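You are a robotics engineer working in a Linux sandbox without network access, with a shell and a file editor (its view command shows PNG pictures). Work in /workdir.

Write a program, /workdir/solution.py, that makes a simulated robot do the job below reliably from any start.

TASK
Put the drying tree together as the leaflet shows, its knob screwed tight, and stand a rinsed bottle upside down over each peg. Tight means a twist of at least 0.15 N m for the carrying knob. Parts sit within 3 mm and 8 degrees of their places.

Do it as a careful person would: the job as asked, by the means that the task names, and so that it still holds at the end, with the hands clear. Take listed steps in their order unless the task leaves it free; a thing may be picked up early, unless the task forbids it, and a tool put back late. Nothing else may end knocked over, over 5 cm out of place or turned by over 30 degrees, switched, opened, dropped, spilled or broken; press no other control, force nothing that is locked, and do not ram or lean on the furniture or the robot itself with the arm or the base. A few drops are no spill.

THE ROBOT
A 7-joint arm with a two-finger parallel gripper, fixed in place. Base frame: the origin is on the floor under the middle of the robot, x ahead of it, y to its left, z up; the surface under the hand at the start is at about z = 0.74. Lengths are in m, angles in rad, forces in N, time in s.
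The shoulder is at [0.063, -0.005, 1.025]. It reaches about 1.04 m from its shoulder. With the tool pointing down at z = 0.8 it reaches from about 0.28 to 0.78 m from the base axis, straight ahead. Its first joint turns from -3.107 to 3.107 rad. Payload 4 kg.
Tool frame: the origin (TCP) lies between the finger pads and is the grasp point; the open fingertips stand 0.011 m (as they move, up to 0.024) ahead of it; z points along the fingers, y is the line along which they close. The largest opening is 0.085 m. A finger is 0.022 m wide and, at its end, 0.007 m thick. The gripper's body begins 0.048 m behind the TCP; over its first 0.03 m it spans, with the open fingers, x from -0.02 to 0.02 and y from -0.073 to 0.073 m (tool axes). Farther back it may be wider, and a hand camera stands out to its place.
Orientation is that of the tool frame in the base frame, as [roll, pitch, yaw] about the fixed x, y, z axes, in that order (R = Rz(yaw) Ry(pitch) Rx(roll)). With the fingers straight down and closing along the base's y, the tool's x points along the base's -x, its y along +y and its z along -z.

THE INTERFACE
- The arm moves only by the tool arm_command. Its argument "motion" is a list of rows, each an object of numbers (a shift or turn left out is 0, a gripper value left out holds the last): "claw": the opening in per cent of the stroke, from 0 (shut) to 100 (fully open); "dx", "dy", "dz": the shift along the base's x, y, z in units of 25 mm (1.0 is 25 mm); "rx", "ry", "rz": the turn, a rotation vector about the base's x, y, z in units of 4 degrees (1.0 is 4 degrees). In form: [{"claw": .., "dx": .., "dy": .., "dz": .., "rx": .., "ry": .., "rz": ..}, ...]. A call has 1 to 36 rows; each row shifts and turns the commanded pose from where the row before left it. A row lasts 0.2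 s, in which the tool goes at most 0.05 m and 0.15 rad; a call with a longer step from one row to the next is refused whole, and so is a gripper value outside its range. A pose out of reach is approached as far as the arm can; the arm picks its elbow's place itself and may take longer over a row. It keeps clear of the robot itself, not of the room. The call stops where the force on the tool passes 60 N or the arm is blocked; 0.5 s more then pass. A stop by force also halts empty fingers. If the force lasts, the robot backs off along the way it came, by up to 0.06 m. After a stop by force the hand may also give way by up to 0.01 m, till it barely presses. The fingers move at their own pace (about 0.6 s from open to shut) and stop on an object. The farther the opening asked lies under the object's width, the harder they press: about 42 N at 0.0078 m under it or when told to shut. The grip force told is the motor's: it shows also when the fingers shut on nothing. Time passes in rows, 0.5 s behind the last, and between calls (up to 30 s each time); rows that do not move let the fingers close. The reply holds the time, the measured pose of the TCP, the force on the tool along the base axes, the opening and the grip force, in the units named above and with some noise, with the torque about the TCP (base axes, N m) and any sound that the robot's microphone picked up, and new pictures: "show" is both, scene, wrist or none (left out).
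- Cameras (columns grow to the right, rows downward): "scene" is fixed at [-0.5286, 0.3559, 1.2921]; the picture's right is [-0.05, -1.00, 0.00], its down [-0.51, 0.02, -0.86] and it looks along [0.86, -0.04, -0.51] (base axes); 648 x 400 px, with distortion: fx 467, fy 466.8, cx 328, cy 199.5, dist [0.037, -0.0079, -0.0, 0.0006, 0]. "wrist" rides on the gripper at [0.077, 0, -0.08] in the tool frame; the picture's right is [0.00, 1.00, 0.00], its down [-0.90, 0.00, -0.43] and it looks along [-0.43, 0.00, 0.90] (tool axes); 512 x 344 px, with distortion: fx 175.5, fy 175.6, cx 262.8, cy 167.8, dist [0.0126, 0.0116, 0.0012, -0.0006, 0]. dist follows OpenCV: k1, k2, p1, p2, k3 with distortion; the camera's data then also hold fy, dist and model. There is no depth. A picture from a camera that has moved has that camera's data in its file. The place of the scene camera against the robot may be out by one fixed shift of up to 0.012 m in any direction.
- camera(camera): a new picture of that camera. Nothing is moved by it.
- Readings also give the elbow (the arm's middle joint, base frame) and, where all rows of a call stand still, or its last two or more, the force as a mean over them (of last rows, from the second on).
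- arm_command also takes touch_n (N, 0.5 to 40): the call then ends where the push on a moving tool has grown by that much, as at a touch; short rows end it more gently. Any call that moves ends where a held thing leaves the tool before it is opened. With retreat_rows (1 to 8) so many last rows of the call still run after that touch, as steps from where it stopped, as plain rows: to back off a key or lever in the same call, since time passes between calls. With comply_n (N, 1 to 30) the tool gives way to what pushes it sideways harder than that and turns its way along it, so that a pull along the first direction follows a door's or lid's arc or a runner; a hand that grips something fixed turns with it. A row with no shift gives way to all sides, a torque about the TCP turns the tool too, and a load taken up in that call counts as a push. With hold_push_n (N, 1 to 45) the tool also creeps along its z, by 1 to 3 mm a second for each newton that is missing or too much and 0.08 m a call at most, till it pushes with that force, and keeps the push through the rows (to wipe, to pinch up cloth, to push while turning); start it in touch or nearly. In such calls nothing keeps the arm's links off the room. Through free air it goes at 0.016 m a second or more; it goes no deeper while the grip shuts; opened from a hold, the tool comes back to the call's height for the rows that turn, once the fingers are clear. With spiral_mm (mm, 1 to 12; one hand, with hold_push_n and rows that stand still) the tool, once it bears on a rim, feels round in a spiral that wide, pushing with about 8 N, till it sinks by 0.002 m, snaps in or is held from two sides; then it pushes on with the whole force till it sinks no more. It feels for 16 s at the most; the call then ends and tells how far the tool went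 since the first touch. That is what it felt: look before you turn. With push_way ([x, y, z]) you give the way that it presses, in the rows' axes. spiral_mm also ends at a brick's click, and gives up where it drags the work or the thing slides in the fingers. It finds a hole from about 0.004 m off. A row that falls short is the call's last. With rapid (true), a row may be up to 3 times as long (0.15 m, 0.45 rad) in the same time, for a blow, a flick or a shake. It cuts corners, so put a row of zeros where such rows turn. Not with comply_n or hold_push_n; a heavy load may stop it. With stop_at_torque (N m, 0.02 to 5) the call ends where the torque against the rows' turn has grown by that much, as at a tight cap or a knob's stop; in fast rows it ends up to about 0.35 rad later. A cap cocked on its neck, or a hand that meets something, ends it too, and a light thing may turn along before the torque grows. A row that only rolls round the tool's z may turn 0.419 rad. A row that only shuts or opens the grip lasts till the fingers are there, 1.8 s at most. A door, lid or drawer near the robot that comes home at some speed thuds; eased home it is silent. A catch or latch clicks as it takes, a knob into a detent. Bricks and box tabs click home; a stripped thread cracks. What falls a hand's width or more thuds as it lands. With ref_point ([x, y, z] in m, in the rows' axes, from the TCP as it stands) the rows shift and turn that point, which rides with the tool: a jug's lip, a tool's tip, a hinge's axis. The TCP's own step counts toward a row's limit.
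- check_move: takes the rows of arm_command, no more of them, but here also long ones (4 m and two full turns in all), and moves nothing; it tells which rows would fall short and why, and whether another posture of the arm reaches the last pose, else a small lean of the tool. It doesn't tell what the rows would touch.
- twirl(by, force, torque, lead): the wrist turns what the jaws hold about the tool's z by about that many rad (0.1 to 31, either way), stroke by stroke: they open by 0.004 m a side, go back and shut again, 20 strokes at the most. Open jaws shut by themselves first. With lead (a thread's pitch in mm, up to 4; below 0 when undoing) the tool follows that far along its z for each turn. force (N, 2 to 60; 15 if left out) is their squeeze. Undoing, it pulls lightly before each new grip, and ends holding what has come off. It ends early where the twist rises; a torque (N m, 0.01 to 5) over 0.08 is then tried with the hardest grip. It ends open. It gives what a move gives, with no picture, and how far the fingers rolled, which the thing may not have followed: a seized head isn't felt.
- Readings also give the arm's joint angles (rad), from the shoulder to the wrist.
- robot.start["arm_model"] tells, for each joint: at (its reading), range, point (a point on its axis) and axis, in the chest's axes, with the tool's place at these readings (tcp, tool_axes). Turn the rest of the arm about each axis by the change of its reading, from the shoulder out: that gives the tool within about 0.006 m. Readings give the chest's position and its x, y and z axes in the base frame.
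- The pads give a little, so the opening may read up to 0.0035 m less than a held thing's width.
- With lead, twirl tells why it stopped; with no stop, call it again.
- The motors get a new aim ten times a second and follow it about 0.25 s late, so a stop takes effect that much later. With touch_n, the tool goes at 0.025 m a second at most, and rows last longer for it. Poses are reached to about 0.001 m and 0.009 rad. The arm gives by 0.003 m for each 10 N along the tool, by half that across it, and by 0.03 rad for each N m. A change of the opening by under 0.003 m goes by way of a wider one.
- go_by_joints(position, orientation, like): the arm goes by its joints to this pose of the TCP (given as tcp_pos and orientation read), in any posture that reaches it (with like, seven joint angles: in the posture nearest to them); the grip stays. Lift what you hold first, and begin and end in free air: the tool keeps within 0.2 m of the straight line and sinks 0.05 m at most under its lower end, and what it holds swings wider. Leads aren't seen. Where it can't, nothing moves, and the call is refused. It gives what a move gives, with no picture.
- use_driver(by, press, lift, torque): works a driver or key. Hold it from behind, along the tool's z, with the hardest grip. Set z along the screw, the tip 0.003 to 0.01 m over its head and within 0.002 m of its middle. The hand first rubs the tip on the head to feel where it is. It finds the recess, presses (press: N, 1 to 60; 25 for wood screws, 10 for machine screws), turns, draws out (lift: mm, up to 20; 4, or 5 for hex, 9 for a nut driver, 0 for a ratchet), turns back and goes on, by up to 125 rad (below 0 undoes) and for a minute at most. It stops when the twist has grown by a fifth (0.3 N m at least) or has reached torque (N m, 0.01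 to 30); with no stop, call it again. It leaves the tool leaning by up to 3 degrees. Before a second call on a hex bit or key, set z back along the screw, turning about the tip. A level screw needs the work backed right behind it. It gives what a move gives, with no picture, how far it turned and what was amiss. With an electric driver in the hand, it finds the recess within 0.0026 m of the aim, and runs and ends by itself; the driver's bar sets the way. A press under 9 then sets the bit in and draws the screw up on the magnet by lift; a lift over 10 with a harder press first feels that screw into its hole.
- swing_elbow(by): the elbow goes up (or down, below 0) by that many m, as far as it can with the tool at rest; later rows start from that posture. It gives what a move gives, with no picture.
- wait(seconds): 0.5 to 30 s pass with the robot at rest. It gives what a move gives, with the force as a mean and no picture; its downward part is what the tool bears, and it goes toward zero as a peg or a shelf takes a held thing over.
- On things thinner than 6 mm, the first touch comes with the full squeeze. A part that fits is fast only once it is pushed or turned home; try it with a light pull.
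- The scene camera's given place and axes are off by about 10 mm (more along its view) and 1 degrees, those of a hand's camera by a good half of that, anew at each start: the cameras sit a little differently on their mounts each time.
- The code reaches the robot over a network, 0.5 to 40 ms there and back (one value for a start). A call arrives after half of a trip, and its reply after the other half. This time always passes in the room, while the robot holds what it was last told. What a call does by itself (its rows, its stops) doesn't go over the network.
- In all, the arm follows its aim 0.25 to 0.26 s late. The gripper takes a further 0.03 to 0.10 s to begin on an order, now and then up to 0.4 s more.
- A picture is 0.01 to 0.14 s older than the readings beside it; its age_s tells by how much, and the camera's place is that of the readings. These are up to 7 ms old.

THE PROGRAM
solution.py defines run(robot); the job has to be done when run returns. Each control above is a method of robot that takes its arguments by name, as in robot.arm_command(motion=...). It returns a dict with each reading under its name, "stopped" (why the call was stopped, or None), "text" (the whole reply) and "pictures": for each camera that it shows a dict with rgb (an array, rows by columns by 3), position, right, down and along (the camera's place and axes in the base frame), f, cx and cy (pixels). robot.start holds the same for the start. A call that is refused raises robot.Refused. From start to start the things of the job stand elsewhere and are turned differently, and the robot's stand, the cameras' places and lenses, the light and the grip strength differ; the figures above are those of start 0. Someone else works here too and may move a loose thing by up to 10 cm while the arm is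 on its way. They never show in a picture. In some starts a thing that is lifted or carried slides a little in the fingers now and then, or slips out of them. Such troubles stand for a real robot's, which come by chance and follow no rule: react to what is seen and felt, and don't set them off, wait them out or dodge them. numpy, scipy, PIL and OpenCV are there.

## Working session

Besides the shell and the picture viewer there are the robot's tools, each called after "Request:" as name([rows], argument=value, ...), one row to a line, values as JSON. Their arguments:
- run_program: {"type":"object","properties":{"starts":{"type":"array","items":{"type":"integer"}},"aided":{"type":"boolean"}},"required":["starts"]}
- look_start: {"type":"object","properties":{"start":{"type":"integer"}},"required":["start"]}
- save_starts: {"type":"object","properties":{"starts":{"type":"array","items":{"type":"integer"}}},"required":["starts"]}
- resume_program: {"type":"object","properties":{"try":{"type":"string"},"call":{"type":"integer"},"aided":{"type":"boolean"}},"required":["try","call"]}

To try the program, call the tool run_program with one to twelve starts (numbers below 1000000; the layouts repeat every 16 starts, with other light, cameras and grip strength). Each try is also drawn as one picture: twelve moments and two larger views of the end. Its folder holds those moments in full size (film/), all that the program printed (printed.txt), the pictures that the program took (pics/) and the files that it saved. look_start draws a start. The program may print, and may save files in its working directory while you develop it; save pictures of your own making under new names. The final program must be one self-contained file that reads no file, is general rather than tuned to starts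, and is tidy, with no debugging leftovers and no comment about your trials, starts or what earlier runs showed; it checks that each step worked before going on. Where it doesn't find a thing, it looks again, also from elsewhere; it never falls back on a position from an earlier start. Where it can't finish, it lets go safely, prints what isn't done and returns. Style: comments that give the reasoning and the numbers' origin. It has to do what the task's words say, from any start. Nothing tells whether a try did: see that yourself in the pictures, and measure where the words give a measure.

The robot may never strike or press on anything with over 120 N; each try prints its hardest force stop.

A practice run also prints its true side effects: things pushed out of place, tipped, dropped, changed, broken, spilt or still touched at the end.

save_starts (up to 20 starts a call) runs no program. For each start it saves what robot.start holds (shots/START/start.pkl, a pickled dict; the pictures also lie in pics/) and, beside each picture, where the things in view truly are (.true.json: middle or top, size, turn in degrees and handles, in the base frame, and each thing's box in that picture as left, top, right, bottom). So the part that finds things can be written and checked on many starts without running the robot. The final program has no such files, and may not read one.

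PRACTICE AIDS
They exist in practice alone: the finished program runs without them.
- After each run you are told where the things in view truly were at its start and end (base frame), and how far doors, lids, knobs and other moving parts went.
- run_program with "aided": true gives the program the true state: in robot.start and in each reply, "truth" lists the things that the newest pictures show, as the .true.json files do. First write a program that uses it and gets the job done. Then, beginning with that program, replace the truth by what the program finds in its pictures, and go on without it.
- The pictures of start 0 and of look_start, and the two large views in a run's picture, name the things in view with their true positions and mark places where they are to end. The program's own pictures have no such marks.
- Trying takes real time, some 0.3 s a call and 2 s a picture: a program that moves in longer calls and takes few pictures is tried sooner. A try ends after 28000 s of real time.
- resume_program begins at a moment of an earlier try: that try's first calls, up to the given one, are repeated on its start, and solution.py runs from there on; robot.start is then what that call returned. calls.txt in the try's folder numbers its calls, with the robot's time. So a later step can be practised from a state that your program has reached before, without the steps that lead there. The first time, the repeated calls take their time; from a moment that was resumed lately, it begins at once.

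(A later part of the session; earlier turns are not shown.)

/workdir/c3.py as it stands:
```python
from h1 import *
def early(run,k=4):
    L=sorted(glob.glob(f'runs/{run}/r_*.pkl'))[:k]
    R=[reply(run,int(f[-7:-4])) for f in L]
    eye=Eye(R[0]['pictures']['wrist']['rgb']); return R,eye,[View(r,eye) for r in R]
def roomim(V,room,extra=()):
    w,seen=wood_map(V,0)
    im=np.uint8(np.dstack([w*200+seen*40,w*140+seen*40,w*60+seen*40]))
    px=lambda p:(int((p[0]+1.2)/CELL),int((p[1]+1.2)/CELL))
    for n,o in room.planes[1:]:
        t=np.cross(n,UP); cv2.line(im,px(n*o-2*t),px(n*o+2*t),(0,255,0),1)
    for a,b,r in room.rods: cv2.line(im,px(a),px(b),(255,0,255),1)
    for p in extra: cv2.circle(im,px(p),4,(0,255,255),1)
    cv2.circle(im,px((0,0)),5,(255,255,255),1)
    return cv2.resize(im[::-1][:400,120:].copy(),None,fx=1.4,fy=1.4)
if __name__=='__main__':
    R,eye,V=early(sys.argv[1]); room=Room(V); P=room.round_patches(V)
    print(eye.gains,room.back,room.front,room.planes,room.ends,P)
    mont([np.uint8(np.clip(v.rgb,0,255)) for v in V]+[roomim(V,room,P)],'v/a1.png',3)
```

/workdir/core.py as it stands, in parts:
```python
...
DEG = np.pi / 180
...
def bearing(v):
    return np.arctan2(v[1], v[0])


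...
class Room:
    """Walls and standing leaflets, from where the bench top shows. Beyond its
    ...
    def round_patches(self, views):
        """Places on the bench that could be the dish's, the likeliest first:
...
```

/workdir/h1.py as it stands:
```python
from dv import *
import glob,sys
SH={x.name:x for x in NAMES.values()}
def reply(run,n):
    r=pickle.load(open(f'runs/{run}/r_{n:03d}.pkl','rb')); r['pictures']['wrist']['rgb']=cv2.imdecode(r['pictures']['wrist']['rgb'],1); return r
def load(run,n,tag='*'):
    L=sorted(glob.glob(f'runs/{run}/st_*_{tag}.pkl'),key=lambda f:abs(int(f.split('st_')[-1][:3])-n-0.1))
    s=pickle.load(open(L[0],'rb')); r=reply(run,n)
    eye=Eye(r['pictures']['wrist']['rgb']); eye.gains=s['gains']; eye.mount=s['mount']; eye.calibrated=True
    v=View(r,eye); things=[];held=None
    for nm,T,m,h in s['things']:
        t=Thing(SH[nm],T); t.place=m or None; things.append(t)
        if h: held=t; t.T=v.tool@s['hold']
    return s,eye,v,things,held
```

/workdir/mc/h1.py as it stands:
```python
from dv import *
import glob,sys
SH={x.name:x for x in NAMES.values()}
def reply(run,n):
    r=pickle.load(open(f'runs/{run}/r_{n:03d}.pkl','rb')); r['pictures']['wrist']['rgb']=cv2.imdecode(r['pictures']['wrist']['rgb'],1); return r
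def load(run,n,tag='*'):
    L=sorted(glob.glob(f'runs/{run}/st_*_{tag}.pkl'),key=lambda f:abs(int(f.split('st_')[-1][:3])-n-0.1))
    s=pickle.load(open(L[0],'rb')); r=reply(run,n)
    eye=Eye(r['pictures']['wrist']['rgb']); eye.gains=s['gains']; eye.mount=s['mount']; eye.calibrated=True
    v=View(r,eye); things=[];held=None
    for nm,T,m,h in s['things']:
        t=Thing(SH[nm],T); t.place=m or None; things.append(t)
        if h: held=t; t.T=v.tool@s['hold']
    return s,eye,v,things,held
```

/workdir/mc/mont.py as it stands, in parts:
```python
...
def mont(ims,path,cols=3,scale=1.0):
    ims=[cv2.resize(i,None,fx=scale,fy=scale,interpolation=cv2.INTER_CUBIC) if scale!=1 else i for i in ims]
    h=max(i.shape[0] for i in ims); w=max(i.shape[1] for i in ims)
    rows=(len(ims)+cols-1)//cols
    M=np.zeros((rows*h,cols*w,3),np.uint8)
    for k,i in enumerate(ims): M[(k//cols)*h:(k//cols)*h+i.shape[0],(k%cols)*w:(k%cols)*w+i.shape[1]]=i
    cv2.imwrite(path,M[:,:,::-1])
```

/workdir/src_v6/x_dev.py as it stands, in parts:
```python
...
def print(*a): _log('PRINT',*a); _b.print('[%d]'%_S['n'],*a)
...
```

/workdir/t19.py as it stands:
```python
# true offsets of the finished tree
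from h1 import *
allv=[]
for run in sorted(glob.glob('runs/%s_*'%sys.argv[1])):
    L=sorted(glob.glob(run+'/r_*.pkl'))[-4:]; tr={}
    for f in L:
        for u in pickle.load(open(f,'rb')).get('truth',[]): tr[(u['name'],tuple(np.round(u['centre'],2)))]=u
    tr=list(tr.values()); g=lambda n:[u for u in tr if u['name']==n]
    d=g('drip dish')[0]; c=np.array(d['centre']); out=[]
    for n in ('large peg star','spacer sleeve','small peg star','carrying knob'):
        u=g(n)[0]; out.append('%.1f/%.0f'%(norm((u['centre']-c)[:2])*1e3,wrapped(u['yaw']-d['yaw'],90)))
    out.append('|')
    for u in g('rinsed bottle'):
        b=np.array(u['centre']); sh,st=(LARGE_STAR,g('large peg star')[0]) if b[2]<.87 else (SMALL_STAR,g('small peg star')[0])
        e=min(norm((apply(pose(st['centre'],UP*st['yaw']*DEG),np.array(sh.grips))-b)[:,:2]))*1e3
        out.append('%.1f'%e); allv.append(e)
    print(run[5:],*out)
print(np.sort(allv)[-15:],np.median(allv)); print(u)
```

Request:
run_program(starts=[500008,500024,500102,500111,500080,500022,500105,500036,500063,500055,500109,500060], aided=true)

```text
start 500008: the program ran to its end; ended at 914 s after 370 calls; force stops 0; side effects: none; picture: runs/029_start500008/film.png
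truly, at the start (base frame, m): drip dish middle [0.317, 0.395, 0.821], turned -44.0 degrees; large peg star middle [0.189, 0.76, 0.771], turned -44.0 degrees; spacer sleeve middle [0.489, 0.332, 0.775], turned 81.0 degrees; small peg star middle [0.335, 0.661, 0.771], turned -19.0 degrees; rinsed bottle middle [0.041, 0.633, 0.764], turned -49.0 degrees; rinsed bottle middle [0.08, 0.587, 0.764], turned -49.0 degrees; rinsed bottle middle [0.119, 0.542, 0.764], turned -49.0 degrees; rinsed bottle middle [0.158, 0.496, 0.764], turned -49.0 degrees; rinsed bottle middle [0.408, 0.235, 0.764], turned -45.0 degrees; rinsed bottle middle [0.451, 0.192, 0.764], turned -45.0 degrees; rinsed bottle middle [0.493, 0.15, 0.764], turned -45.0 degrees; rinsed bottle middle [0.536, 0.108, 0.764], turned -45.0 degrees; carrying knob middle [0.4, 0.526, 0.774], turned 133.0 degrees; bottle tray middle [0.099, 0.565, 0.747], turned -49.0 degrees
truly, at the end (base frame, m): drip dish middle [0.316, 0.394, 0.821], turned -44.0 degrees; large peg star middle [0.316, 0.395, 0.793], turned -44.0 degrees; spacer sleeve middle [0.317, 0.394, 0.827], turned 138.0 degrees; small peg star middle [0.316, 0.395, 0.893], turned -43.0 degrees; rinsed bottle middle [0.316, 0.48, 0.825], turned -112.0 degrees; rinsed bottle middle [0.316, 0.31, 0.825], turned 7.0 degrees; rinsed bottle middle [0.401, 0.396, 0.825], turned 38.0 degrees; rinsed bottle middle [0.231, 0.392, 0.825], turned -124.0 degrees; rinsed bottle middle [0.349, 0.364, 0.925], turned 23.0 degrees; rinsed bottle middle [0.285, 0.425, 0.925], turned -127.0 degrees; rinsed bottle middle [0.286, 0.363, 0.925], turned 8.0 degrees; rinsed bottle middle [0.345, 0.427, 0.925], turned -16.0 degrees; carrying knob middle [0.316, 0.394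, 0.921], turned 79.0 degrees; bottle tray middle [0.473, 0.17, 0.747], turned -45.0 degrees; bottle tray middle [0.099, 0.565, 0.747], turned -49.0 degrees; drying tree leaflet middle [0.703, 0.342, 0.873], turned -44.0 degrees
real 1157s, sim 914s, 370 calls
[370] The tree and its bottles are up.

start 500024: the program ran to its end; ended at 901 s after 367 calls; force stops 0; side effects: none; picture: runs/029_start500024/film.png
truly, at the start (base frame, m): drip dish middle [0.317, 0.395, 0.821], turned -44.0 degrees; large peg star middle [0.189, 0.76, 0.771], turned -44.0 degrees; spacer sleeve middle [0.489, 0.332, 0.775], turned 81.0 degrees; small peg star middle [0.335, 0.661, 0.771], turned -19.0 degrees; rinsed bottle middle [0.041, 0.633, 0.764], turned -49.0 degrees; rinsed bottle middle [0.08, 0.587, 0.764], turned -49.0 degrees; rinsed bottle middle [0.119, 0.542, 0.764], turned -49.0 degrees; rinsed bottle middle [0.158, 0.496, 0.764], turned -49.0 degrees; rinsed bottle middle [0.408, 0.235, 0.764], turned -45.0 degrees; rinsed bottle middle [0.451, 0.192, 0.764], turned -45.0 degrees; rinsed bottle middle [0.493, 0.15, 0.764], turned -45.0 degrees; carrying knob middle [0.4, 0.526, 0.774], turned 133.0 degrees; bottle tray middle [0.099, 0.565, 0.747], turned -49.0 degrees; strainer cup middle [-0.148, 0.778, 0.771], turned -45.0 degrees
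truly, at the end (base frame, m): drip dish middle [0.317, 0.395, 0.821], turned -44.0 degrees; large peg star middle [0.317, 0.395, 0.793], turned -47.0 degrees; spacer sleeve middle [0.317, 0.394, 0.827], turned 137.0 degrees; small peg star middle [0.317, 0.395, 0.893], turned -47.0 degrees; rinsed bottle middle [0.319, 0.481, 0.825], turned -122.0 degrees; rinsed bottle middle [0.316, 0.308, 0.825], turned 10.0 degrees; rinsed bottle middle [0.403, 0.392, 0.825], turned 41.0 degrees; rinsed bottle middle [0.231, 0.398, 0.825], turned -126.0 degrees; rinsed bottle middle [0.348, 0.363, 0.925], turned 18.0 degrees; rinsed bottle middle [0.287, 0.427, 0.925], turned -133.0 degrees; rinsed bottle middle [0.285, 0.363, 0.925], turned -4.0 degrees; rinsed bottle middle [0.35, 0.425, 0.925], turned 67.0 degrees; carrying knob middle [0.317, 0.395, 0.921], turned 84.0 degrees; bottle tray middle [0.474, 0.169, 0.747], turned -45.0 degrees; bottle tray middle [0.101, 0.562, 0.747], turned -50.0 degrees; drying tree leaflet middle [0.703, 0.342, 0.873], turned -44.0 degrees
real 1137s, sim 901s, 367 calls
[367] The tree and its bottles are up.

start 500102: the program ran to its end; ended at 952 s after 399 calls; force stops 0; side effects: none; picture: runs/029_start500102/film.png
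truly, at the start (base frame, m): drip dish middle [0.346, 0.467, 0.821], turned -45.0 degrees; large peg star middle [0.294, 0.777, 0.771], turned -96.0 degrees; spacer sleeve middle [0.504, 0.39, 0.775], turned 72.0 degrees; small peg star middle [0.468, 0.651, 0.771], turned -64.0 degrees; rinsed bottle middle [0.064, 0.708, 0.764], turned -58.0 degrees; rinsed bottle middle [0.095, 0.657, 0.764], turned -58.0 degrees; rinsed bottle middle [0.127, 0.606, 0.764], turned -58.0 degrees; rinsed bottle middle [0.158, 0.555, 0.764], turned -58.0 degrees; rinsed bottle middle [0.431, 0.29, 0.764], turned -44.0 degrees; rinsed bottle middle [0.474, 0.248, 0.764], turned -44.0 degrees; rinsed bottle middle [0.517, 0.207, 0.764], turned -44.0 degrees; rinsed bottle middle [0.56, 0.165, 0.764], turned -44.0 degrees; carrying knob middle [0.656, 0.088, 0.774], turned -161.0 degrees; bottle tray middle [0.111, 0.631, 0.747], turned -58.0 degrees
truly, at the end (base frame, m): drip dish middle [0.347, 0.467, 0.821], turned -45.0 degrees; large peg star middle [0.347, 0.466, 0.793], turned -46.0 degrees; spacer sleeve middle [0.347, 0.466, 0.827], turned 44.0 degrees; small peg star middle [0.347, 0.466, 0.893], turned -46.0 degrees; rinsed bottle middle [0.344, 0.379, 0.825], turned -16.0 degrees; rinsed bottle middle [0.348, 0.553, 0.825], turned -117.0 degrees; rinsed bottle middle [0.431, 0.464, 0.825], turned 32.0 degrees; rinsed bottle middle [0.26, 0.467, 0.825], turned -117.0 degrees; rinsed bottle middle [0.376, 0.435, 0.925], turned 18.0 degrees; rinsed bottle middle [0.316, 0.498, 0.925], turned -124.0 degrees; rinsed bottle middle [0.316, 0.437, 0.925], turned -4.0 degrees; rinsed bottle middle [0.378, 0.497, 0.925], turned -47.0 degrees; carrying knob middle [0.347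, 0.467, 0.921], turned -103.0 degrees; bottle tray middle [0.497, 0.226, 0.747], turned -45.0 degrees; bottle tray middle [0.113, 0.629, 0.747], turned -59.0 degrees; drying tree leaflet middle [0.704, 0.414, 0.873], turned -45.0 degrees
real 1215s, sim 952s, 399 calls
[399] The tree and its bottles are up.

start 500111: the program ran to its end; ended at 1086 s after 469 calls; force stops 0; side effects: none; picture: runs/029_start500111/film.png
truly, at the start (base frame, m): drip dish middle [0.403, -0.131, 0.821], turned -86.0 degrees; large peg star middle [0.624, 0.261, 0.771], turned -76.0 degrees; spacer sleeve middle [0.488, -0.352, 0.775], turned 72.0 degrees; small peg star middle [0.625, 0.065, 0.771], turned -180.0 degrees; rinsed bottle middle [0.422, 0.249, 0.764], turned -88.0 degrees; rinsed bottle middle [0.424, 0.189, 0.764], turned -88.0 degrees; rinsed bottle middle [0.426, 0.129, 0.764], turned -88.0 degrees; rinsed bottle middle [0.428, 0.069, 0.764], turned -88.0 degrees; rinsed bottle middle [0.368, -0.31, 0.764], turned -90.0 degrees; rinsed bottle middle [0.368, -0.37, 0.764], turned -90.0 degrees; rinsed bottle middle [0.368, -0.43, 0.764], turned -90.0 degrees; rinsed bottle middle [0.368, -0.49, 0.764], turned -90.0 degrees; carrying knob middle [0.323, -0.593, 0.774], turned 170.0 degrees; bottle tray middle [0.368, -0.4, 0.747], turned -90.0 degrees
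truly, at the end (base frame, m): drip dish middle [0.403, -0.13, 0.821], turned -86.0 degrees; large peg star middle [0.403, -0.13, 0.793], turned -88.0 degrees; spacer sleeve middle [0.403, -0.13, 0.827], turned 95.0 degrees; small peg star middle [0.403, -0.131, 0.893], turned -177.0 degrees; rinsed bottle middle [0.342, -0.194, 0.825], turned -34.0 degrees; rinsed bottle middle [0.359, -0.133, 0.925], turned -24.0 degrees; rinsed bottle middle [0.405, -0.174, 0.925], turned -19.0 degrees; rinsed bottle middle [0.4, -0.085, 0.925], turned -159.0 degrees; rinsed bottle middle [0.446, -0.127, 0.925], turned 148.0 degrees; rinsed bottle middle [0.462, -0.067, 0.825], turned 168.0 degrees; rinsed bottle middle [0.34, -0.071, 0.825], turned 155.0 degrees; rinsed bottle middle [0.465, -0.189, 0.825], turned -12.0 degrees; carrying knob middle [0.403, -0.13, 0.921], turned 124.0 degrees; bottle tray middle [0.368, -0.4, 0.747], turned -90.0 degrees
real 1332s, sim 1086s, 469 calls
[469] The tree and its bottles are up.

start 500080: the program ran to its end; ended at 902 s after 372 calls; force stops 0; side effects: none; picture: runs/029_start500080/film.png
truly, at the start (base frame, m): drip dish middle [0.311, 0.361, 0.821], turned -45.0 degrees; large peg star middle [0.203, 0.646, 0.771], turned -65.0 degrees; spacer sleeve middle [0.593, 0.169, 0.775], turned 123.0 degrees; small peg star middle [0.437, 0.526, 0.771], turned -61.0 degrees; rinsed bottle middle [-0.031, 0.601, 0.764], turned -46.0 degrees; rinsed bottle middle [0.011, 0.558, 0.764], turned -46.0 degrees; rinsed bottle middle [0.052, 0.515, 0.764], turned -46.0 degrees; rinsed bottle middle [0.094, 0.472, 0.764], turned -46.0 degrees; rinsed bottle middle [0.408, 0.157, 0.764], turned -36.0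 degrees; rinsed bottle middle [0.457, 0.122, 0.764], turned -36.0 degrees; rinsed bottle middle [0.505, 0.086, 0.764], turned -36.0 degrees; rinsed bottle middle [0.553, 0.05, 0.764], turned -36.0 degrees; carrying knob middle [0.527, 0.267, 0.774], turned -148.0 degrees; bottle tray middle [0.481, 0.104, 0.747], turned -36.0 degrees; drying tree leaflet middle [0.669, 0.308, 0.873], turned -45.0 degrees
truly, at the end (base frame, m): drip dish middle [0.311, 0.361, 0.821], turned -45.0 degrees; large peg star middle [0.311, 0.361, 0.793], turned -42.0 degrees; spacer sleeve middle [0.311, 0.361, 0.827], turned 137.0 degrees; small peg star middle [0.311, 0.361, 0.893], turned -43.0 degrees; rinsed bottle middle [0.306, 0.447, 0.825], turned -119.0 degrees; rinsed bottle middle [0.314, 0.276, 0.825], turned 27.0 degrees; rinsed bottle middle [0.341, 0.393, 0.925], turned 61.0 degrees; rinsed bottle middle [0.342, 0.331, 0.925], turned 1.0 degrees; rinsed bottle middle [0.279, 0.392, 0.925], turned -134.0 degrees; rinsed bottle middle [0.282, 0.33, 0.925], turned 25.0 degrees; rinsed bottle middle [0.226, 0.358, 0.825], turned -127.0 degrees; carrying knob middle [0.311, 0.361, 0.921], turned -131.0 degrees; bottle tray middle [0.481, 0.104, 0.747], turned -36.0 degrees; drying tree leaflet middle [0.669, 0.308, 0.873], turned -45.0 degrees
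real 1161s, sim 902s, 372 calls
[372] The tree and its bottles are up.

start 500022: the program ran to its end; ended at 903 s after 373 calls; force stops 0; side effects: none; picture: runs/029_start500022/film.png
truly, at the start (base frame, m): drip dish middle [0.346, 0.467, 0.821], turned -45.0 degrees; large peg star middle [0.294, 0.777, 0.771], turned -96.0 degrees; spacer sleeve middle [0.504, 0.39, 0.775], turned 72.0 degrees; small peg star middle [0.468, 0.651, 0.771], turned -64.0 degrees; rinsed bottle middle [0.064, 0.708, 0.764], turned -58.0 degrees; rinsed bottle middle [0.095, 0.657, 0.764], turned -58.0 degrees; rinsed bottle middle [0.127, 0.606, 0.764], turned -58.0 degrees; rinsed bottle middle [0.158, 0.555, 0.764], turned -58.0 degrees; rinsed bottle middle [0.431, 0.29, 0.764], turned -44.0 degrees; rinsed bottle middle [0.474, 0.248, 0.764], turned -44.0 degrees; rinsed bottle middle [0.517, 0.207, 0.764], turned -44.0 degrees; rinsed bottle middle [0.56, 0.165, 0.764], turned -44.0 degrees; carrying knob middle [0.656, 0.088, 0.774], turned -161.0 degrees; bottle tray middle [0.495, 0.228, 0.747], turned -44.0 degrees
truly, at the end (base frame, m): drip dish middle [0.346, 0.467, 0.821], turned -45.0 degrees; large peg star middle [0.346, 0.466, 0.793], turned -45.0 degrees; spacer sleeve middle [0.347, 0.467, 0.827], turned 134.0 degrees; small peg star middle [0.346, 0.467, 0.893], turned -44.0 degrees; rinsed bottle middle [0.346, 0.381, 0.825], turned -19.0 degrees; rinsed bottle middle [0.346, 0.552, 0.825], turned -112.0 degrees; rinsed bottle middle [0.432, 0.468, 0.825], turned 36.0 degrees; rinsed bottle middle [0.259, 0.465, 0.825], turned -115.0 degrees; rinsed bottle middle [0.376, 0.436, 0.925], turned 21.0 degrees; rinsed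 bottle middle [0.314, 0.498, 0.925], turned -114.0 degrees; rinsed bottle middle [0.314, 0.435, 0.925], turned -3.0 degrees; rinsed bottle middle [0.376, 0.498, 0.925], turned -47.0 degrees; carrying knob middle [0.346, 0.467, 0.921], turned -94.0 degrees; bottle tray middle [0.497, 0.226, 0.747], turned -44.0 degrees
solution.py:1138: UserWarning: Gimbal lock detected. Setting third angle to zero since it is not possible to uniquely determine all angles.
  self.leg(q, T if q is stops[-1] else None)
real 1140s, sim 903s, 373 calls
[373] The tree and its bottles are up.

start 500105: the program ran to its end; ended at 971 s after 383 calls; force stops 0; side effects: none; picture: runs/029_start500105/film.png
truly, at the start (base frame, m): drip dish middle [0.372, 0.28, 0.821], turned -44.0 degrees; large peg star middle [0.274, 0.641, 0.771], turned -147.0 degrees; spacer sleeve middle [0.53, 0.438, 0.775], turned -129.0 degrees; small peg star middle [0.447, 0.516, 0.771], turned -122.0 degrees; rinsed bottle middle [0.074, 0.543, 0.764], turned -44.0 degrees; rinsed bottle middle [0.117, 0.501, 0.764], turned -44.0 degrees; rinsed bottle middle [0.16, 0.46, 0.764], turned -44.0 degrees; rinsed bottle middle [0.203, 0.418, 0.764], turned -44.0 degrees; rinsed bottle middle [0.486, 0.092, 0.764], turned -38.0 degrees; rinsed bottle middle [0.533, 0.054, 0.764], turned -38.0 degrees; rinsed bottle middle [0.58, 0.017, 0.764], turned -38.0 degrees; rinsed bottle middle [0.627, -0.02, 0.764], turned -38.0 degrees; carrying knob middle [0.541, 0.217, 0.774], turned -52.0 degrees; bottle tray middle [0.557, 0.036, 0.747], turned -38.0 degrees; drying tree leaflet middle [0.739, 0.237, 0.873], turned -45.0 degrees
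truly, at the end (base frame, m): drip dish middle [0.372, 0.28, 0.821], turned -44.0 degrees; large peg star middle [0.372, 0.28, 0.793], turned 138.0 degrees; spacer sleeve middle [0.372, 0.28, 0.827], turned -132.0 degrees; small peg star middle [0.372, 0.28, 0.893], turned -132.0 degrees; rinsed bottle middle [0.288, 0.275, 0.825], turned -121.0 degrees; rinsed bottle middle [0.376, 0.195, 0.825], turned 9.0 degrees; rinsed bottle middle [0.342, 0.247, 0.925], turned 32.0 degrees; rinsed bottle middle [0.404, 0.251, 0.925], turned 24.0 degrees; rinsed bottle middle [0.34, 0.309, 0.925], turned -126.0 degrees; rinsed bottle middle [0.401, 0.312, 0.925], turned -14.0 degrees; rinsed bottle middle [0.369, 0.366, 0.825], turned -118.0 degrees; rinsed bottle middle [0.458, 0.285, 0.825], turned 31.0 degrees; carrying knob middle [0.372, 0.28, 0.921], turned -83.0 degrees; bottle tray middle [0.557, 0.036, 0.747], turned -38.0 degrees; drying tree leaflet middle [0.739, 0.237, 0.873], turned -45.0 degrees
[84] Trouble: the small peg star is no longer where it was
real 1187s, sim 971s, 383 calls
[383] The tree and its bottles are up.

start 500036: the program ran to its end; ended at 912 s after 371 calls; force stops 0; side effects: none; picture: runs/029_start500036/film.png
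truly, at the start (base frame, m): drip dish middle [0.4, 0.373, 0.821], turned -45.0 degrees; large peg star middle [0.289, 0.784, 0.771], turned -26.0 degrees; spacer sleeve middle [0.54, 0.507, 0.775], turned 125.0 degrees; small peg star middle [0.485, 0.629, 0.771], turned -2.0 degrees; rinsed bottle middle [0.114, 0.638, 0.764], turned -55.0 degrees; rinsed bottle middle [0.148, 0.589, 0.764], turned -55.0 degrees; rinsed bottle middle [0.183, 0.539, 0.764], turned -55.0 degrees; rinsed bottle middle [0.217, 0.49, 0.764], turned -55.0 degrees; rinsed bottle middle [0.528, 0.254, 0.764], turned -49.0 degrees; rinsed bottle middle [0.567, 0.208, 0.764], turned -49.0 degrees; rinsed bottle middle [0.607, 0.163, 0.764], turned -49.0 degrees; rinsed bottle middle [0.646, 0.117, 0.764], turned -49.0 degrees; carrying knob middle [0.744, 0.1, 0.774], turned -139.0 degrees; bottle tray middle [0.587, 0.186, 0.747], turned -49.0 degrees
truly, at the end (base frame, m): drip dish middle [0.4, 0.373, 0.821], turned -45.0 degrees; large peg star middle [0.4, 0.372, 0.793], turned -135.0 degrees; spacer sleeve middle [0.4, 0.374, 0.827], turned 135.0 degrees; small peg star middle [0.4, 0.374, 0.893], turned -45.0 degrees; rinsed bottle middle [0.401, 0.459, 0.825], turned -127.0 degrees; rinsed bottle middle [0.4, 0.287, 0.825], turned 9.0 degrees; rinsed bottle middle [0.431, 0.404, 0.925], turned -59.0 degrees; rinsed bottle middle [0.431, 0.342, 0.925], turned 6.0 degrees; rinsed bottle middle [0.369, 0.405, 0.925], turned -105.0 degrees; rinsed bottle middle [0.368, 0.342, 0.925], turned -8.0 degrees; rinsed bottle middle [0.314, 0.372, 0.825], turned -119.0 degrees; rinsed bottle middle [0.486, 0.372, 0.825], turned 31.0 degrees; carrying knob middle [0.4, 0.373, 0.921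], turned -122.0 degrees; bottle tray middle [0.587, 0.186, 0.747], turned -49.0 degrees
real 1116s, sim 912s, 371 calls
[371] The tree and its bottles are up.

start 500063: the program ran to its end; ended at 971 s after 406 calls; force stops 0; side effects: none; picture: runs/029_start500063/film.png
truly, at the start (base frame, m): drip dish middle [0.403, -0.131, 0.821], turned -86.0 degrees; large peg star middle [0.624, 0.261, 0.771], turned -76.0 degrees; spacer sleeve middle [0.488, -0.352, 0.775], turned 72.0 degrees; small peg star middle [0.625, 0.065, 0.771], turned -180.0 degrees; rinsed bottle middle [0.422, 0.249, 0.764], turned -88.0 degrees; rinsed bottle middle [0.424, 0.189, 0.764], turned -88.0 degrees; rinsed bottle middle [0.426, 0.129, 0.764], turned -88.0 degrees; rinsed bottle middle [0.428, 0.069, 0.764], turned -88.0 degrees; rinsed bottle middle [0.368, -0.31, 0.764], turned -90.0 degrees; rinsed bottle middle [0.368, -0.37, 0.764], turned -90.0 degrees; rinsed bottle middle [0.368, -0.43, 0.764], turned -90.0 degrees; rinsed bottle middle [0.368, -0.49, 0.764], turned -90.0 degrees; carrying knob middle [0.323, -0.593, 0.774], turned 170.0 degrees; bottle tray middle [0.425, 0.159, 0.747], turned -88.0 degrees; drying tree leaflet middle [0.641, -0.405, 0.873], turned -90.0 degrees
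truly, at the end (base frame, m): drip dish middle [0.403, -0.131, 0.821], turned -86.0 degrees; large peg star middle [0.403, -0.131, 0.793], turned -84.0 degrees; spacer sleeve middle [0.403, -0.131, 0.827], turned 95.0 degrees; small peg star middle [0.403, -0.131, 0.893], turned -174.0 degrees; rinsed bottle middle [0.348, -0.198, 0.825], turned -30.0 degrees; rinsed bottle middle [0.359, -0.135, 0.925], turned -23.0 degrees; rinsed bottle middle [0.408, -0.175, 0.925], turned -22.0 degrees; rinsed bottle middle [0.399, -0.088, 0.925], turned -158.0 degrees; rinsed bottle middle [0.446, -0.127, 0.925], turned 157.0 degrees; rinsed bottle middle [0.457, -0.065, 0.825], turned 162.0 degrees; rinsed bottle middle [0.335, -0.078, 0.825], turned 177.0 degrees; rinsed bottle middle [0.468, -0.186, 0.825], turned -8.0 degrees; carrying knob middle [0.403, -0.131, 0.921], turned 132.0 degrees; bottle tray middle [0.425, 0.159, 0.747], turned -88.0 degrees
real 1240s, sim 971s, 406 calls
[406] The tree and its bottles are up.

start 500055: the program ran to its end; ended at 921 s after 369 calls; force stops 0; side effects: none; picture: runs/029_start500055/film.png
truly, at the start (base frame, m): drip dish middle [0.453, 0.361, 0.821], turned -45.0 degrees; large peg star middle [0.283, 0.715, 0.771], turned -144.0 degrees; spacer sleeve middle [0.726, -0.032, 0.775], turned -101.0 degrees; small peg star middle [0.477, 0.59, 0.771], turned 22.0 degrees; rinsed bottle middle [0.109, 0.611, 0.764], turned -46.0 degrees; rinsed bottle middle [0.151, 0.568, 0.764], turned -46.0 degrees; rinsed bottle middle [0.192, 0.524, 0.764], turned -46.0 degrees; rinsed bottle middle [0.234, 0.481, 0.764], turned -46.0 degrees; rinsed bottle middle [0.522, 0.187, 0.764], turned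 -47.0 degrees; rinsed bottle middle [0.563, 0.143, 0.764], turned -47.0 degrees; rinsed bottle middle [0.603, 0.099, 0.764], turned -47.0 degrees; rinsed bottle middle [0.644, 0.055, 0.764], turned -47.0 degrees; carrying knob middle [0.7, 0.189, 0.774], turned -1.0 degrees; bottle tray middle [0.583, 0.121, 0.747], turned -47.0 degrees
truly, at the end (base frame, m): drip dish middle [0.452, 0.361, 0.821], turned -45.0 degrees; large peg star middle [0.453, 0.361, 0.793], turned -134.0 degrees; spacer sleeve middle [0.453, 0.36, 0.827], turned -43.0 degrees; small peg star middle [0.453, 0.361, 0.893], turned 46.0 degrees; rinsed bottle middle [0.538, 0.364, 0.825], turned 19.0 degrees; rinsed bottle middle [0.452, 0.446, 0.825], turned -118.0 degrees; rinsed bottle middle [0.484, 0.393, 0.925], turned -43.0 degrees; rinsed bottle middle [0.484, 0.332, 0.925], turned 7.0 degrees; rinsed bottle middle [0.421, 0.391, 0.925], turned -107.0 degrees; rinsed bottle middle [0.421, 0.329, 0.925], turned 17.0 degrees; rinsed bottle middle [0.455, 0.275, 0.825], turned -6.0 degrees; rinsed bottle middle [0.367, 0.358, 0.825], turned -95.0 degrees; carrying knob middle [0.452, 0.361, 0.921], turned 22.0 degrees; bottle tray middle [0.583, 0.121, 0.747], turned -47.0 degrees
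real 1229s, sim 921s, 369 calls
[369] The tree and its bottles are up.

start 500109: the program ran to its end; ended at 955 s after 387 calls; force stops 0; side effects: none; picture: runs/029_start500109/film.png
truly, at the start (base frame, m): drip dish middle [0.398, -0.033, 0.821], turned -90.0 degrees; large peg star middle [0.583, 0.294, 0.771], turned -46.0 degrees; spacer sleeve middle [0.504, -0.185, 0.775], turned -172.0 degrees; small peg star middle [0.611, 0.038, 0.771], turned 13.0 degrees; rinsed bottle middle [0.347, 0.383, 0.764], turned -90.0 degrees; rinsed bottle middle [0.348, 0.323, 0.764], turned -90.0 degrees; rinsed bottle middle [0.348, 0.263, 0.764], turned -90.0 degrees; rinsed bottle middle [0.349, 0.203, 0.764], turned -90.0 degrees; rinsed bottle middle [0.368, -0.21, 0.764], turned -90.0 degrees; rinsed bottle middle [0.368, -0.27, 0.764], turned -90.0 degrees; rinsed bottle middle [0.368, -0.33, 0.764], turned -90.0 degrees; rinsed bottle middle [0.368, -0.39, 0.764], turned -90.0 degrees; carrying knob middle [0.488, -0.36, 0.774], turned 62.0 degrees; drying tree leaflet middle [0.632, -0.282, 0.873], turned -90.0 degrees; bottle tray middle [0.348, 0.293, 0.747], turned -90.0 degrees
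truly, at the end (base frame, m): drip dish middle [0.398, -0.033, 0.821], turned -90.0 degrees; large peg star middle [0.399, -0.034, 0.793], turned -90.0 degrees; spacer sleeve middle [0.398, -0.034, 0.827], turned 179.0 degrees; small peg star middle [0.399, -0.033, 0.893], turned -1.0 degrees; rinsed bottle middle [0.337, 0.026, 0.825], turned 177.0 degrees; rinsed bottle middle [0.339, -0.094, 0.825], turned -6.0 degrees; rinsed bottle middle [0.354, -0.032, 0.925], turned -13.0 degrees; rinsed bottle middle [0.4, 0.011, 0.925], turned -150.0 degrees; rinsed bottle middle [0.398, -0.076, 0.925], turned -34.0 degrees; rinsed bottle middle [0.442, -0.034, 0.925], turned 156.0 degrees; rinsed bottle middle [0.458, 0.028, 0.825], turned 179.0 degrees; rinsed bottle middle [0.458, -0.092, 0.825], turned -13.0 degrees; carrying knob middle [0.398, -0.033, 0.921], turned 45.0 degrees; drying tree leaflet middle [0.632, -0.282, 0.873], turned -90.0 degrees
[13] Trouble: the drip dish was not found
real 1352s, sim 955s, 387 calls
[387] The tree and its bottles are up.

start 500060: the program ran to its end; ended at 1029 s after 437 calls; force stops 0; side effects: none; picture: runs/029_start500060/film.png
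truly, at the start (base frame, m): drip dish middle [0.382, 0.29, 0.821], turned -45.0 degrees; large peg star middle [0.257, 0.674, 0.771], turned -51.0 degrees; spacer sleeve middle [0.594, 0.15, 0.775], turned 141.0 degrees; small peg star middle [0.406, 0.576, 0.771], turned 126.0 degrees; rinsed bottle middle [0.097, 0.526, 0.764], turned -54.0 degrees; rinsed bottle middle [0.132, 0.478, 0.764], turned -54.0 degrees; rinsed bottle middle [0.168, 0.429, 0.764], turned -54.0 degrees; rinsed bottle middle [0.203, 0.381, 0.764], turned -54.0 degrees; rinsed bottle middle [0.476, 0.114, 0.764], turned -49.0 degrees; rinsed bottle middle [0.515, 0.069, 0.764], turned -49.0 degrees; rinsed bottle middle [0.555, 0.024, 0.764], turned -49.0 degrees; rinsed bottle middle [0.594, -0.022, 0.764], turned -49.0 degrees; carrying knob middle [0.356, 0.11, 0.774], turned 151.0 degrees; bottle tray middle [0.15, 0.454, 0.747], turned -54.0 degrees; tap spigot middle [-0.067, 0.718, 0.774], turned -45.0 degrees; vent cap middle [-0.023, 0.762, 0.758], turned -45.0 degrees
truly, at the end (base frame, m): drip dish middle [0.382, 0.29, 0.821], turned -45.0 degrees; large peg star middle [0.383, 0.29, 0.793], turned -45.0 degrees; spacer sleeve middle [0.383, 0.29, 0.827], turned 135.0 degrees; small peg star middle [0.382, 0.29, 0.893], turned 135.0 degrees; rinsed bottle middle [0.297, 0.289, 0.825], turned -119.0 degrees; rinsed bottle middle [0.384, 0.205, 0.825], turned 10.0 degrees; rinsed bottle middle [0.352, 0.258, 0.925], turned 23.0 degrees; rinsed bottle middle [0.351, 0.322, 0.925], turned -106.0 degrees; rinsed bottle middle [0.414, 0.259, 0.925], turned 10.0 degrees; rinsed bottle middle [0.414, 0.321, 0.925], turned -15.0 degrees; rinsed bottle middle [0.382, 0.375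, 0.825], turned -111.0 degrees; carrying knob middle [0.382, 0.29, 0.921], turned -173.0 degrees; bottle tray middle [0.151, 0.452, 0.747], turned -54.0 degrees; tap spigot middle [-0.067, 0.718, 0.774], turned -45.0 degrees; strainer cup middle [-0.113, 0.672, 0.771], turned -45.0 degrees
real 1253s, sim 1029s, 437 calls
[437] The tree and its bottles are up.
```

```bash
cd /workdir; head -32 runs/029_start500109/log.txt | cut -c1-230; for r in 500055 500105 500024 500102; do echo == $r; head -16 runs/029_start$r/log.txt | grep -v pic | cut -c1-170; done; grep -c REFUSED runs/029_*/log.txt; python3 t19.py 029 | head -13
```

```text
  1 1s arm_c claw100   d [ 0.  -0.1  0. ] z326.5 F [-0.16, -0.15, 0.34] w85.2 
  2 2s arm_c  pic  d [0. 0. 0.] z326.5 F [-0.13, 0.31, 0.03] w85.2 
  3 3s arm_c    d [-1.5 -0.9 23.9] res [-1.5 -0.9  0.4 -0.  -0.1  0. ] z350.4 F [-0.3, 0.1, -0.8] w85.2 
  4 6s arm_c    d [26.9  1.5  0.1] res [ 0.9  0.3  0.5 -0.   0.3  0.1] z350.5 F [-0.5, -0.2, 0.3] w85.2 
  5 7s arm_c  pic  d [-0.4  0.4  0.1] z350.6 F [0.2, -0.28, -0.02] w85.2 
  6 11s arm_c    d [ 0.2 -0.5 -1.3] res [ 0.7  0.2 -0.7  0.   0.  -0.4] z349.3 F [1.1, 0.8, -0.1] w85.2 
  7 12s arm_c  pic  d [0.2 0.2 0.1] z349.4 F [0.15, -0.03, -0.18] w85.2 
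  8 16s arm_c    d [-1.6  0.2  0.8] res [-0.7  0.6  0.2 -0.1  0.3  0.2] z350.2 F [0.1, 0.8, -0.1] w85.2 
  9 16s arm_c  pic  d [ 0.1 -0.1 -0.1] z350.1 F [0.04, -0.1, -0.3] w85.2 
  10 19s go_by    d [-27.9 -17.4  16.4] q [1.96, -0.3, 1.74, 1.58, 0.22, 1.38, -1.24] z366.5 F [0.0, 0.9, -0.4] w85.2 
  11 21s go_by    d [-33.2  -5.9   6.3] q [1.36, -0.26, 1.18, 1.74, 0.2, 1.27, -0.72] z372.8 F [-0.6, 0.1, 0.2] w85.2 
  12 24s go_by    d [-31.7   0.2 -22.4] q [0.73, -0.2, 0.6, 1.9, 0.16, 1.15, -0.17] z350.4 F [1.0, 0.3, -0.5] w85.2 
  13 24s arm_c  pic  d [-0.3  0.  -0.5] z349.9 F [-0.26, -0.35, 0.07] w85.2 
DISH drip d [2. 3. 0.] lean 0.0/0 yaw 0.0
SURVEY missing ['large peg star', 'small peg star', 'bottle', 'carrying knob', 'spacer sleeve'] [0. 0. 0. 0. 0. 0.]
PRINT Trouble: the drip dish was not found
  14 55s arm_c claw100   d [0. 0. 0.] z349.9 F [0.0, -0.01, -0.09] w85.2 
  15 56s arm_c  pic  d [0. 0. 0.] z349.9 F [-0.01, -0.21, 0.15] w85.2 
  16 57s arm_c    d [0. 0. 0.] res [ 0.   0.  -0.1  0.   0.   0. ] z349.9 F [-0.1, 0.3, 0.4] w85.2 
  17 60s arm_c    d [93.9 -0.8  0.4] res [-0.2  0.2  0.3  0.2  0.3 -0.1] z350.3 F [0.0, -0.5, 0.5] w85.2 
  18 61s arm_c  pic  d [-0.1 -0.1 -0.1] z350.2 F [0.27, 0.14, 0.42] w85.2 
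  19 65s arm_c    d [-0.5 -1.2 -0.2] res [-0.8 -1.1  0.   0.2 -0.3  0.2] z350.0 F [0.6, 0.5, -0.2] w85.2 
  20 66s arm_c  pic  d [0.1 0.1 0.4] z350.4 F [-0.22, -0.09, 0.24] w85.2 
  21 70s arm_c    d [ 1.   1.3 -0.1] res [ 0.3  0.3  0.3 -0.1  0.2 -0.3] z350.3 F [0.4, 0.3, 0.6] w85.2 
  22 71s arm_c  pic  d [0.2 0.1 0.4] z350.7 F [-0.09, 0.03, -0.08] w85.2 
  23 82s go_by    d [   5.9 -148.7   -5.1] q [-0.22, 0.28, 0.24, 1.42, -0.17, 1.38, 1.27] z345.6 F [-1.3, -0.2, 0.4] w85.2 
  24 85s go_by    d [ -49.3 -150.4    4.7] q [-0.78, 0.27, 0.01, 1.43, -0.2, 1.26, 0.83] z350.3 F [-0.1, 0.1, 0.8] w85.2 
  25 85s arm_c  pic  d [0.2 0.3 0.1] z350.4 F [-0.11, 0.04, 0.09] w85.2 
  26 90s go_by    d [ -41.6  269.4 -150.3] q [-0.13, 0.21, -0.04, 2.0, 0.01, 0.93, 1.85] z200.1 F [-0.4, 0.1, -0.1] w85.2 
  27 90s arm_c  pic  d [ 0.2 -0.2  0. ] z200.1 F [0.07, -0.12, -0.26] w85.2 
  28 94s go_by    d [ 0.3  0.4 -0.2] q [-0.08, 0.21, 0.01, 2.0, -0.01, 0.94, 0.69] z199.9 F [-0.1, -0.5, 0.4] w85.2 
  29 95s arm_c  pic  d [0. 0. 0.] z199.9 F [-0.16, 0.37, -0.13] w85.2 
== 500055
  1 1s arm_c claw100   d [0. 0. 0.] z292.9 F [0.0, -0.02, 0.26] w85.1 
  3 3s arm_c    d [-0.3 -0.4 57.6] res [-0.3 -0.4  0.5  0.1 -0.   0.1] z350.5 F [0.1, -0.1, 0.9] w85.1 
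  4 7s arm_c    d [29.4  0.3  0.2] res [0.9 0.9 0.7 0.  0.2 0.1] z350.7 F [0.8, -0.3, -0.1] w85.1 
  6 12s arm_c    d [-0.2 -0.3 -1.3] res [ 0.4  0.5 -0.8 -0.1 -0.3 -0.2] z349.2 F [0.0, 0.6, -0.2] w85.1 
  8 17s arm_c    d [ 0.2 -1.4  0.7] res [ 0.6 -0.5  0.   0.1  0.1 -0.4] z350.0 F [0.1, -0.4, -0.2] w85.1 
  10 50s go_by    d [  15.4 -117.5  105.9] q [1.79, -0.36, 1.82, 1.25, 0.18, 1.5, -1.67] z455.6 F [0.3, -0.5, 0.4] w85.1 
  11 52s go_by    d [ -65.8 -116.2  142.9] q [1.08, -0.36, 1.38, 1.08, 0.05, 1.51, -1.52] z598.5 F [-0.1, -0.1, -0.2] w85.1 
  12 54s go_by    d [-340.7 -168.   -18.9] q [0.56, 0.07, 1.9, 1.14, 0.32, 1.6, -1.28] z579.6 F [-0.4, -0.4, 0.5] w85.1 
  13 57s go_by    d [334.2 138.9 -54. ] q [0.66, 0.22, 1.25, 1.21, 0.26, 1.47, -1.07] z525.6 F [-0.2, -0.7, 0.2] w85.1 
  14 59s go_by    d [ 149.6  309.8 -160.8] q [0.71, 0.41, 0.64, 1.29, 0.13, 1.32, -0.81] z364.8 F [0.5, 0.3, 0.2] w85.1 
  15 62s go_by    d [-128.1  314.3 -165.1] q [0.74, 0.6, -0.0, 1.37, 0.0, 1.17, -0.55] z199.7 F [0.4, 0.1, -1.0] w85.1 
== 500105
  1 1s arm_c claw100   d [0. 0. 0.] z298.8 F [0.01, -0.25, -0.22] w85.1 
  3 3s arm_c    d [-0.3 -0.7 51.5] res [-0.3 -0.7  0.3  0.1 -0.1  0. ] z350.3 F [0.5, 0.1, -0.3] w85.1 
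  4 7s arm_c    d [16.   0.8 -0.3] res [-0.2  0.1  0.  -0.   0.3 -0.4] z350.0 F [0.7, 0.3, 0.6] w85.1 
  6 11s arm_c    d [-0.6 -0.6 -0.4] res [-0.8 -0.5 -0.3 -0.5 -0.  -0.3] z349.7 F [-0.4, -0.4, 0.9] w85.1 
  8 16s arm_c    d [0.8 0.3 0.3] res [ 0.2  0.1  0.1  0.  -0.3 -0.1] z350.1 F [-0.7, 0.0, -0.5] w85.1 
  10 20s go_by    d [-18.1 156.6 -10.5] q [0.15, 0.24, -0.37, 1.5, 0.15, 1.32, -1.05] z339.5 F [-0.4, -0.1, -0.8] w85.1 
  11 23s go_by    d [-68.6 133.8  10.9] q [0.77, 0.14, -0.03, 1.59, 0.09, 1.15, -0.34] z350.4 F [0.3, -0.4, 0.0] w85.1 
  13 28s go_by    d [ 200.7 -191.3   -0.1] q [0.11, 0.4, -0.01, 1.24, -0.16, 1.3, 0.7] z350.2 F [-0.4, 0.3, -0.2] w85.1 
  15 33s go_by    d [-220.3  167.  -150.6] q [0.69, 0.37, -0.06, 1.76, 0.03, 1.01, 1.79] z199.8 F [-0.7, -0.6, -0.5] w85.1 
== 500024
  1 1s arm_c claw100   d [0. 0. 0.] z269.3 F [0.13, -0.02, -0.31] w84.9 
  3 4s arm_c    d [ 0.  -0.2 79.3] res [ 0.  -0.2 -1.4  0.1 -0.  -0. ] z348.6 F [-0.8, 0.0, -0.6] w84.9 
  4 5s arm_c    d [  7.9 -27.5   2.6] res [-0.6 -0.   1.2  0.2 -0.   0.1] z351.2 F [0.9, -0.3, -0.9] w84.9 
  6 11s arm_c    d [-0.8  0.  -2.7] res [-1.4 -0.  -1.5 -0.3  0.2 -0.2] z348.5 F [0.4, -0.7, -0.4] w84.9 
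  8 13s arm_c    d [1.  0.  0.6] res [-0.2 -0.  -0.8 16.3 -8.4 72.6] z349.2 F [-0.9, -0.6, 0.6] w84.9 stopped in row 5: the arm was blocked (arm near the robot's body); t
  10 16s go_by    d [180.1  80.9  41.8] q [1.08, 0.26, -0.51, 1.35, 0.18, 1.31, -0.56] z391.0 F [0.2, 0.2, 0.1] w84.9  stops so far:1
  11 18s go_by    d [182.3  -1.4  34.4] q [1.18, 0.4, -0.01, 1.0, 0.16, 1.54, -0.67] z425.4 F [0.4, -0.6, -0.7] w84.9  stops so far:1
  12 20s go_by    d [-119.8  106.1  -76.5] q [1.44, 0.55, -0.01, 1.0, 0.17, 1.39, -0.67] z348.9 F [0.0, 1.3, -0.1] w84.9  stops so far:1
  14 24s go_by    d [ 272.5 -275.8    0.5] q [0.64, 0.27, 0.01, 1.42, -0.05, 1.19, 0.17] z350.5 F [0.5, -0.8, 0.0] w84.9  stops so far:1
  16 30s go_by    d [-130.7   78.5 -150.2] q [0.92, 0.48, -0.07, 1.58, 0.04, 1.08, 1.54] z200.0 F [0.1, 0.1, 0.0] w84.9  stops so far:1
== 500102
  1 1s arm_c claw100   d [0. 0. 0.] z313.5 F [0.24, 0.01, -0.07] w85.1 
  3 3s arm_c    d [ 0.3 -0.2 14.2] res [  0.3  -0.2 -22.3   0.    0.    0. ] z327.7 F [-0.2, 0.7, 0.2] w85.1  out of reach, approached as far as the arm can:row 2 (row 2:
  4 4s arm_c    d [ 0.   0.  -0.2] res [  7.  -37.6 -22.5  -0.   -0.  -10.5] z327.5 F [1.0, -0.1, -0.1] w85.1  out of reach, approached as far as the arm can:row 1 (row 1
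  6 8s arm_c    d [-7.2 37.3 21.5] res [-0.2 -0.3 -0.9  0.  -0.1 -0.2] z349.1 F [0.2, 0.5, -0.1] w85.1 
  8 15s arm_c    d [-1.2  0.4  1.7] res [-1.1  0.2  0.4  0.1 -0.1  0.1] z350.4 F [-0.5, 0.6, 0.0] w85.1 
  10 21s go_by    d [345.6  72.6  -0.3] q [1.08, 0.41, -0.02, 1.23, 0.08, 1.25, -0.28] z350.2 F [-0.5, 0.2, -0.2] w85.1 
  12 25s go_by    d [ 216.6 -204.3   -0.7] q [0.47, 0.43, 0.0, 1.2, -0.1, 1.27, 0.38] z349.4 F [1.0, 1.1, 0.0] w85.1 
  14 31s go_by    d [-204.2  182.  -150.2] q [1.02, 0.64, 0.01, 1.3, -0.0, 1.2, 1.57] z199.4 F [0.7, 0.1, 0.3] w85.1 
  16 36s go_by    d [-0.1  0.2  0. ] q [1.02, 0.64, -0.01, 1.29, 0.0, 1.21, 0.4] z200.1 F [0.6, -0.6, 0.3] w85.1 
runs/029_start500008/log.txt:0
runs/029_start500022/log.txt:0
runs/029_start500024/log.txt:0
runs/029_start500036/log.txt:0
runs/029_start500055/log.txt:0
runs/029_start500060/log.txt:0
runs/029_start500063/log.txt:0
runs/029_start500080/log.txt:1
runs/029_start500102/log.txt:0
runs/029_start500105/log.txt:0
runs/029_start500109/log.txt:0
runs/029_start500111/log.txt:0
029_start500008 1.0/0 1.0/2 1.0/1 0.0/33 | 1.8 1.8 1.1 1.8 1.3 1.2 0.2 1.0
029_start500022 1.0/0 1.0/-1 0.0/1 0.0/41 | 1.0 0.0 2.0 1.4 1.7 0.6 1.5 0.9
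029_start500024 0.0/-3 1.0/1 0.0/-3 0.0/38 | 1.0 2.3 0.1 0.1 1.0 0.2 2.0 0.8
029_start500036 1.0/0 1.0/0 1.0/0 0.0/13 | 1.4 1.0 1.1 0.9 0.2 1.3 0.0 0.0
029_start500055 1.0/1 1.4/2 1.0/1 0.0/-23 | 1.8 1.1 0.6 1.7 0.7 1.5 0.5 1.5
029_start500060 1.0/0 1.0/0 0.0/0 0.0/-38 | 1.0 1.4 1.4 0.9 0.9 0.9 1.4 0.0
029_start500063 0.0/2 0.0/1 0.0/2 0.0/38 | 0.9 0.6 0.5 1.0 1.0 0.8 1.6 2.0
029_start500080 0.0/3 0.0/2 0.0/2 0.0/4 | 0.5 1.7 1.5 0.2 1.2 1.0 1.6 1.7
029_start500102 1.0/-1 1.0/-1 1.0/-1 0.0/32 | 1.8 1.1 2.0 1.1 1.7 0.6 1.7 0.8
029_start500105 0.0/2 0.0/2 0.0/2 0.0/-39 | 1.9 1.0 0.6 0.8 0.8 0.8 1.5 0.5
029_start500109 1.4/0 1.0/-1 1.0/-1 0.0/-45 | 1.4 1.1 1.0 0.2 1.0 1.0 2.2 3.3
029_start500111 0.0/-2 0.0/1 1.0/-1 0.0/30 | 2.6 0.3 1.0 2.2 1.9 0.4 0.4 1.0
[1.79 1.8  1.8  1.81 1.94 1.95 2.   2.   2.03 2.05 2.17 2.18 2.26 2.59 3.34] 1.0200538033528548
```

```bash
cd /workdir; python3 - <<'E'
from c3 import *
ims=[]
for run,k in (('029_start500109',4),('029_start500109',5),('029_start500055',4)):
    R,eye,V=early(run,k); room=Room(V); P=room.round_patches(V)
    print(run,bearing(room.back)/DEG,room.front,room.planes[1][1],room.ends,R[-1]['joint angles'])
    ims.append(roomim(V,room,P))
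    if k==5 or '55' in run: ims+=[np.uint8(np.clip(v.rgb,0,255)) for v in V[1:4]]
ims=[i[:400] if i.shape[0]>400 else i for i in ims]
mont(ims,'v/a1.png',3)
E
```

```text
029_start500109 0.22212252025631138 0.249901202344515 0.7413953062362139 (np.float64(-0.8382297620621627), np.float64(0.5518760953476453)) [2.58, -0.335, 2.328, 1.421, 0.243, 1.494, -1.766]
029_start500109 0.17086289244631053 0.2521609221972221 0.7410660067764304 (np.float64(-0.8386394023176393), np.float64(0.5511904006649011)) [0.733, -0.202, 0.593, 1.899, 0.159, 1.152, -0.175]
029_start500055 44.98674699593435 0.3995128672848776 0.8732819544708256 (np.float64(-0.33601064895254246), np.float64(0.5832559471727179)) [2.51, -0.335, 2.33, 1.421, 0.239, 1.491, -1.766]
```

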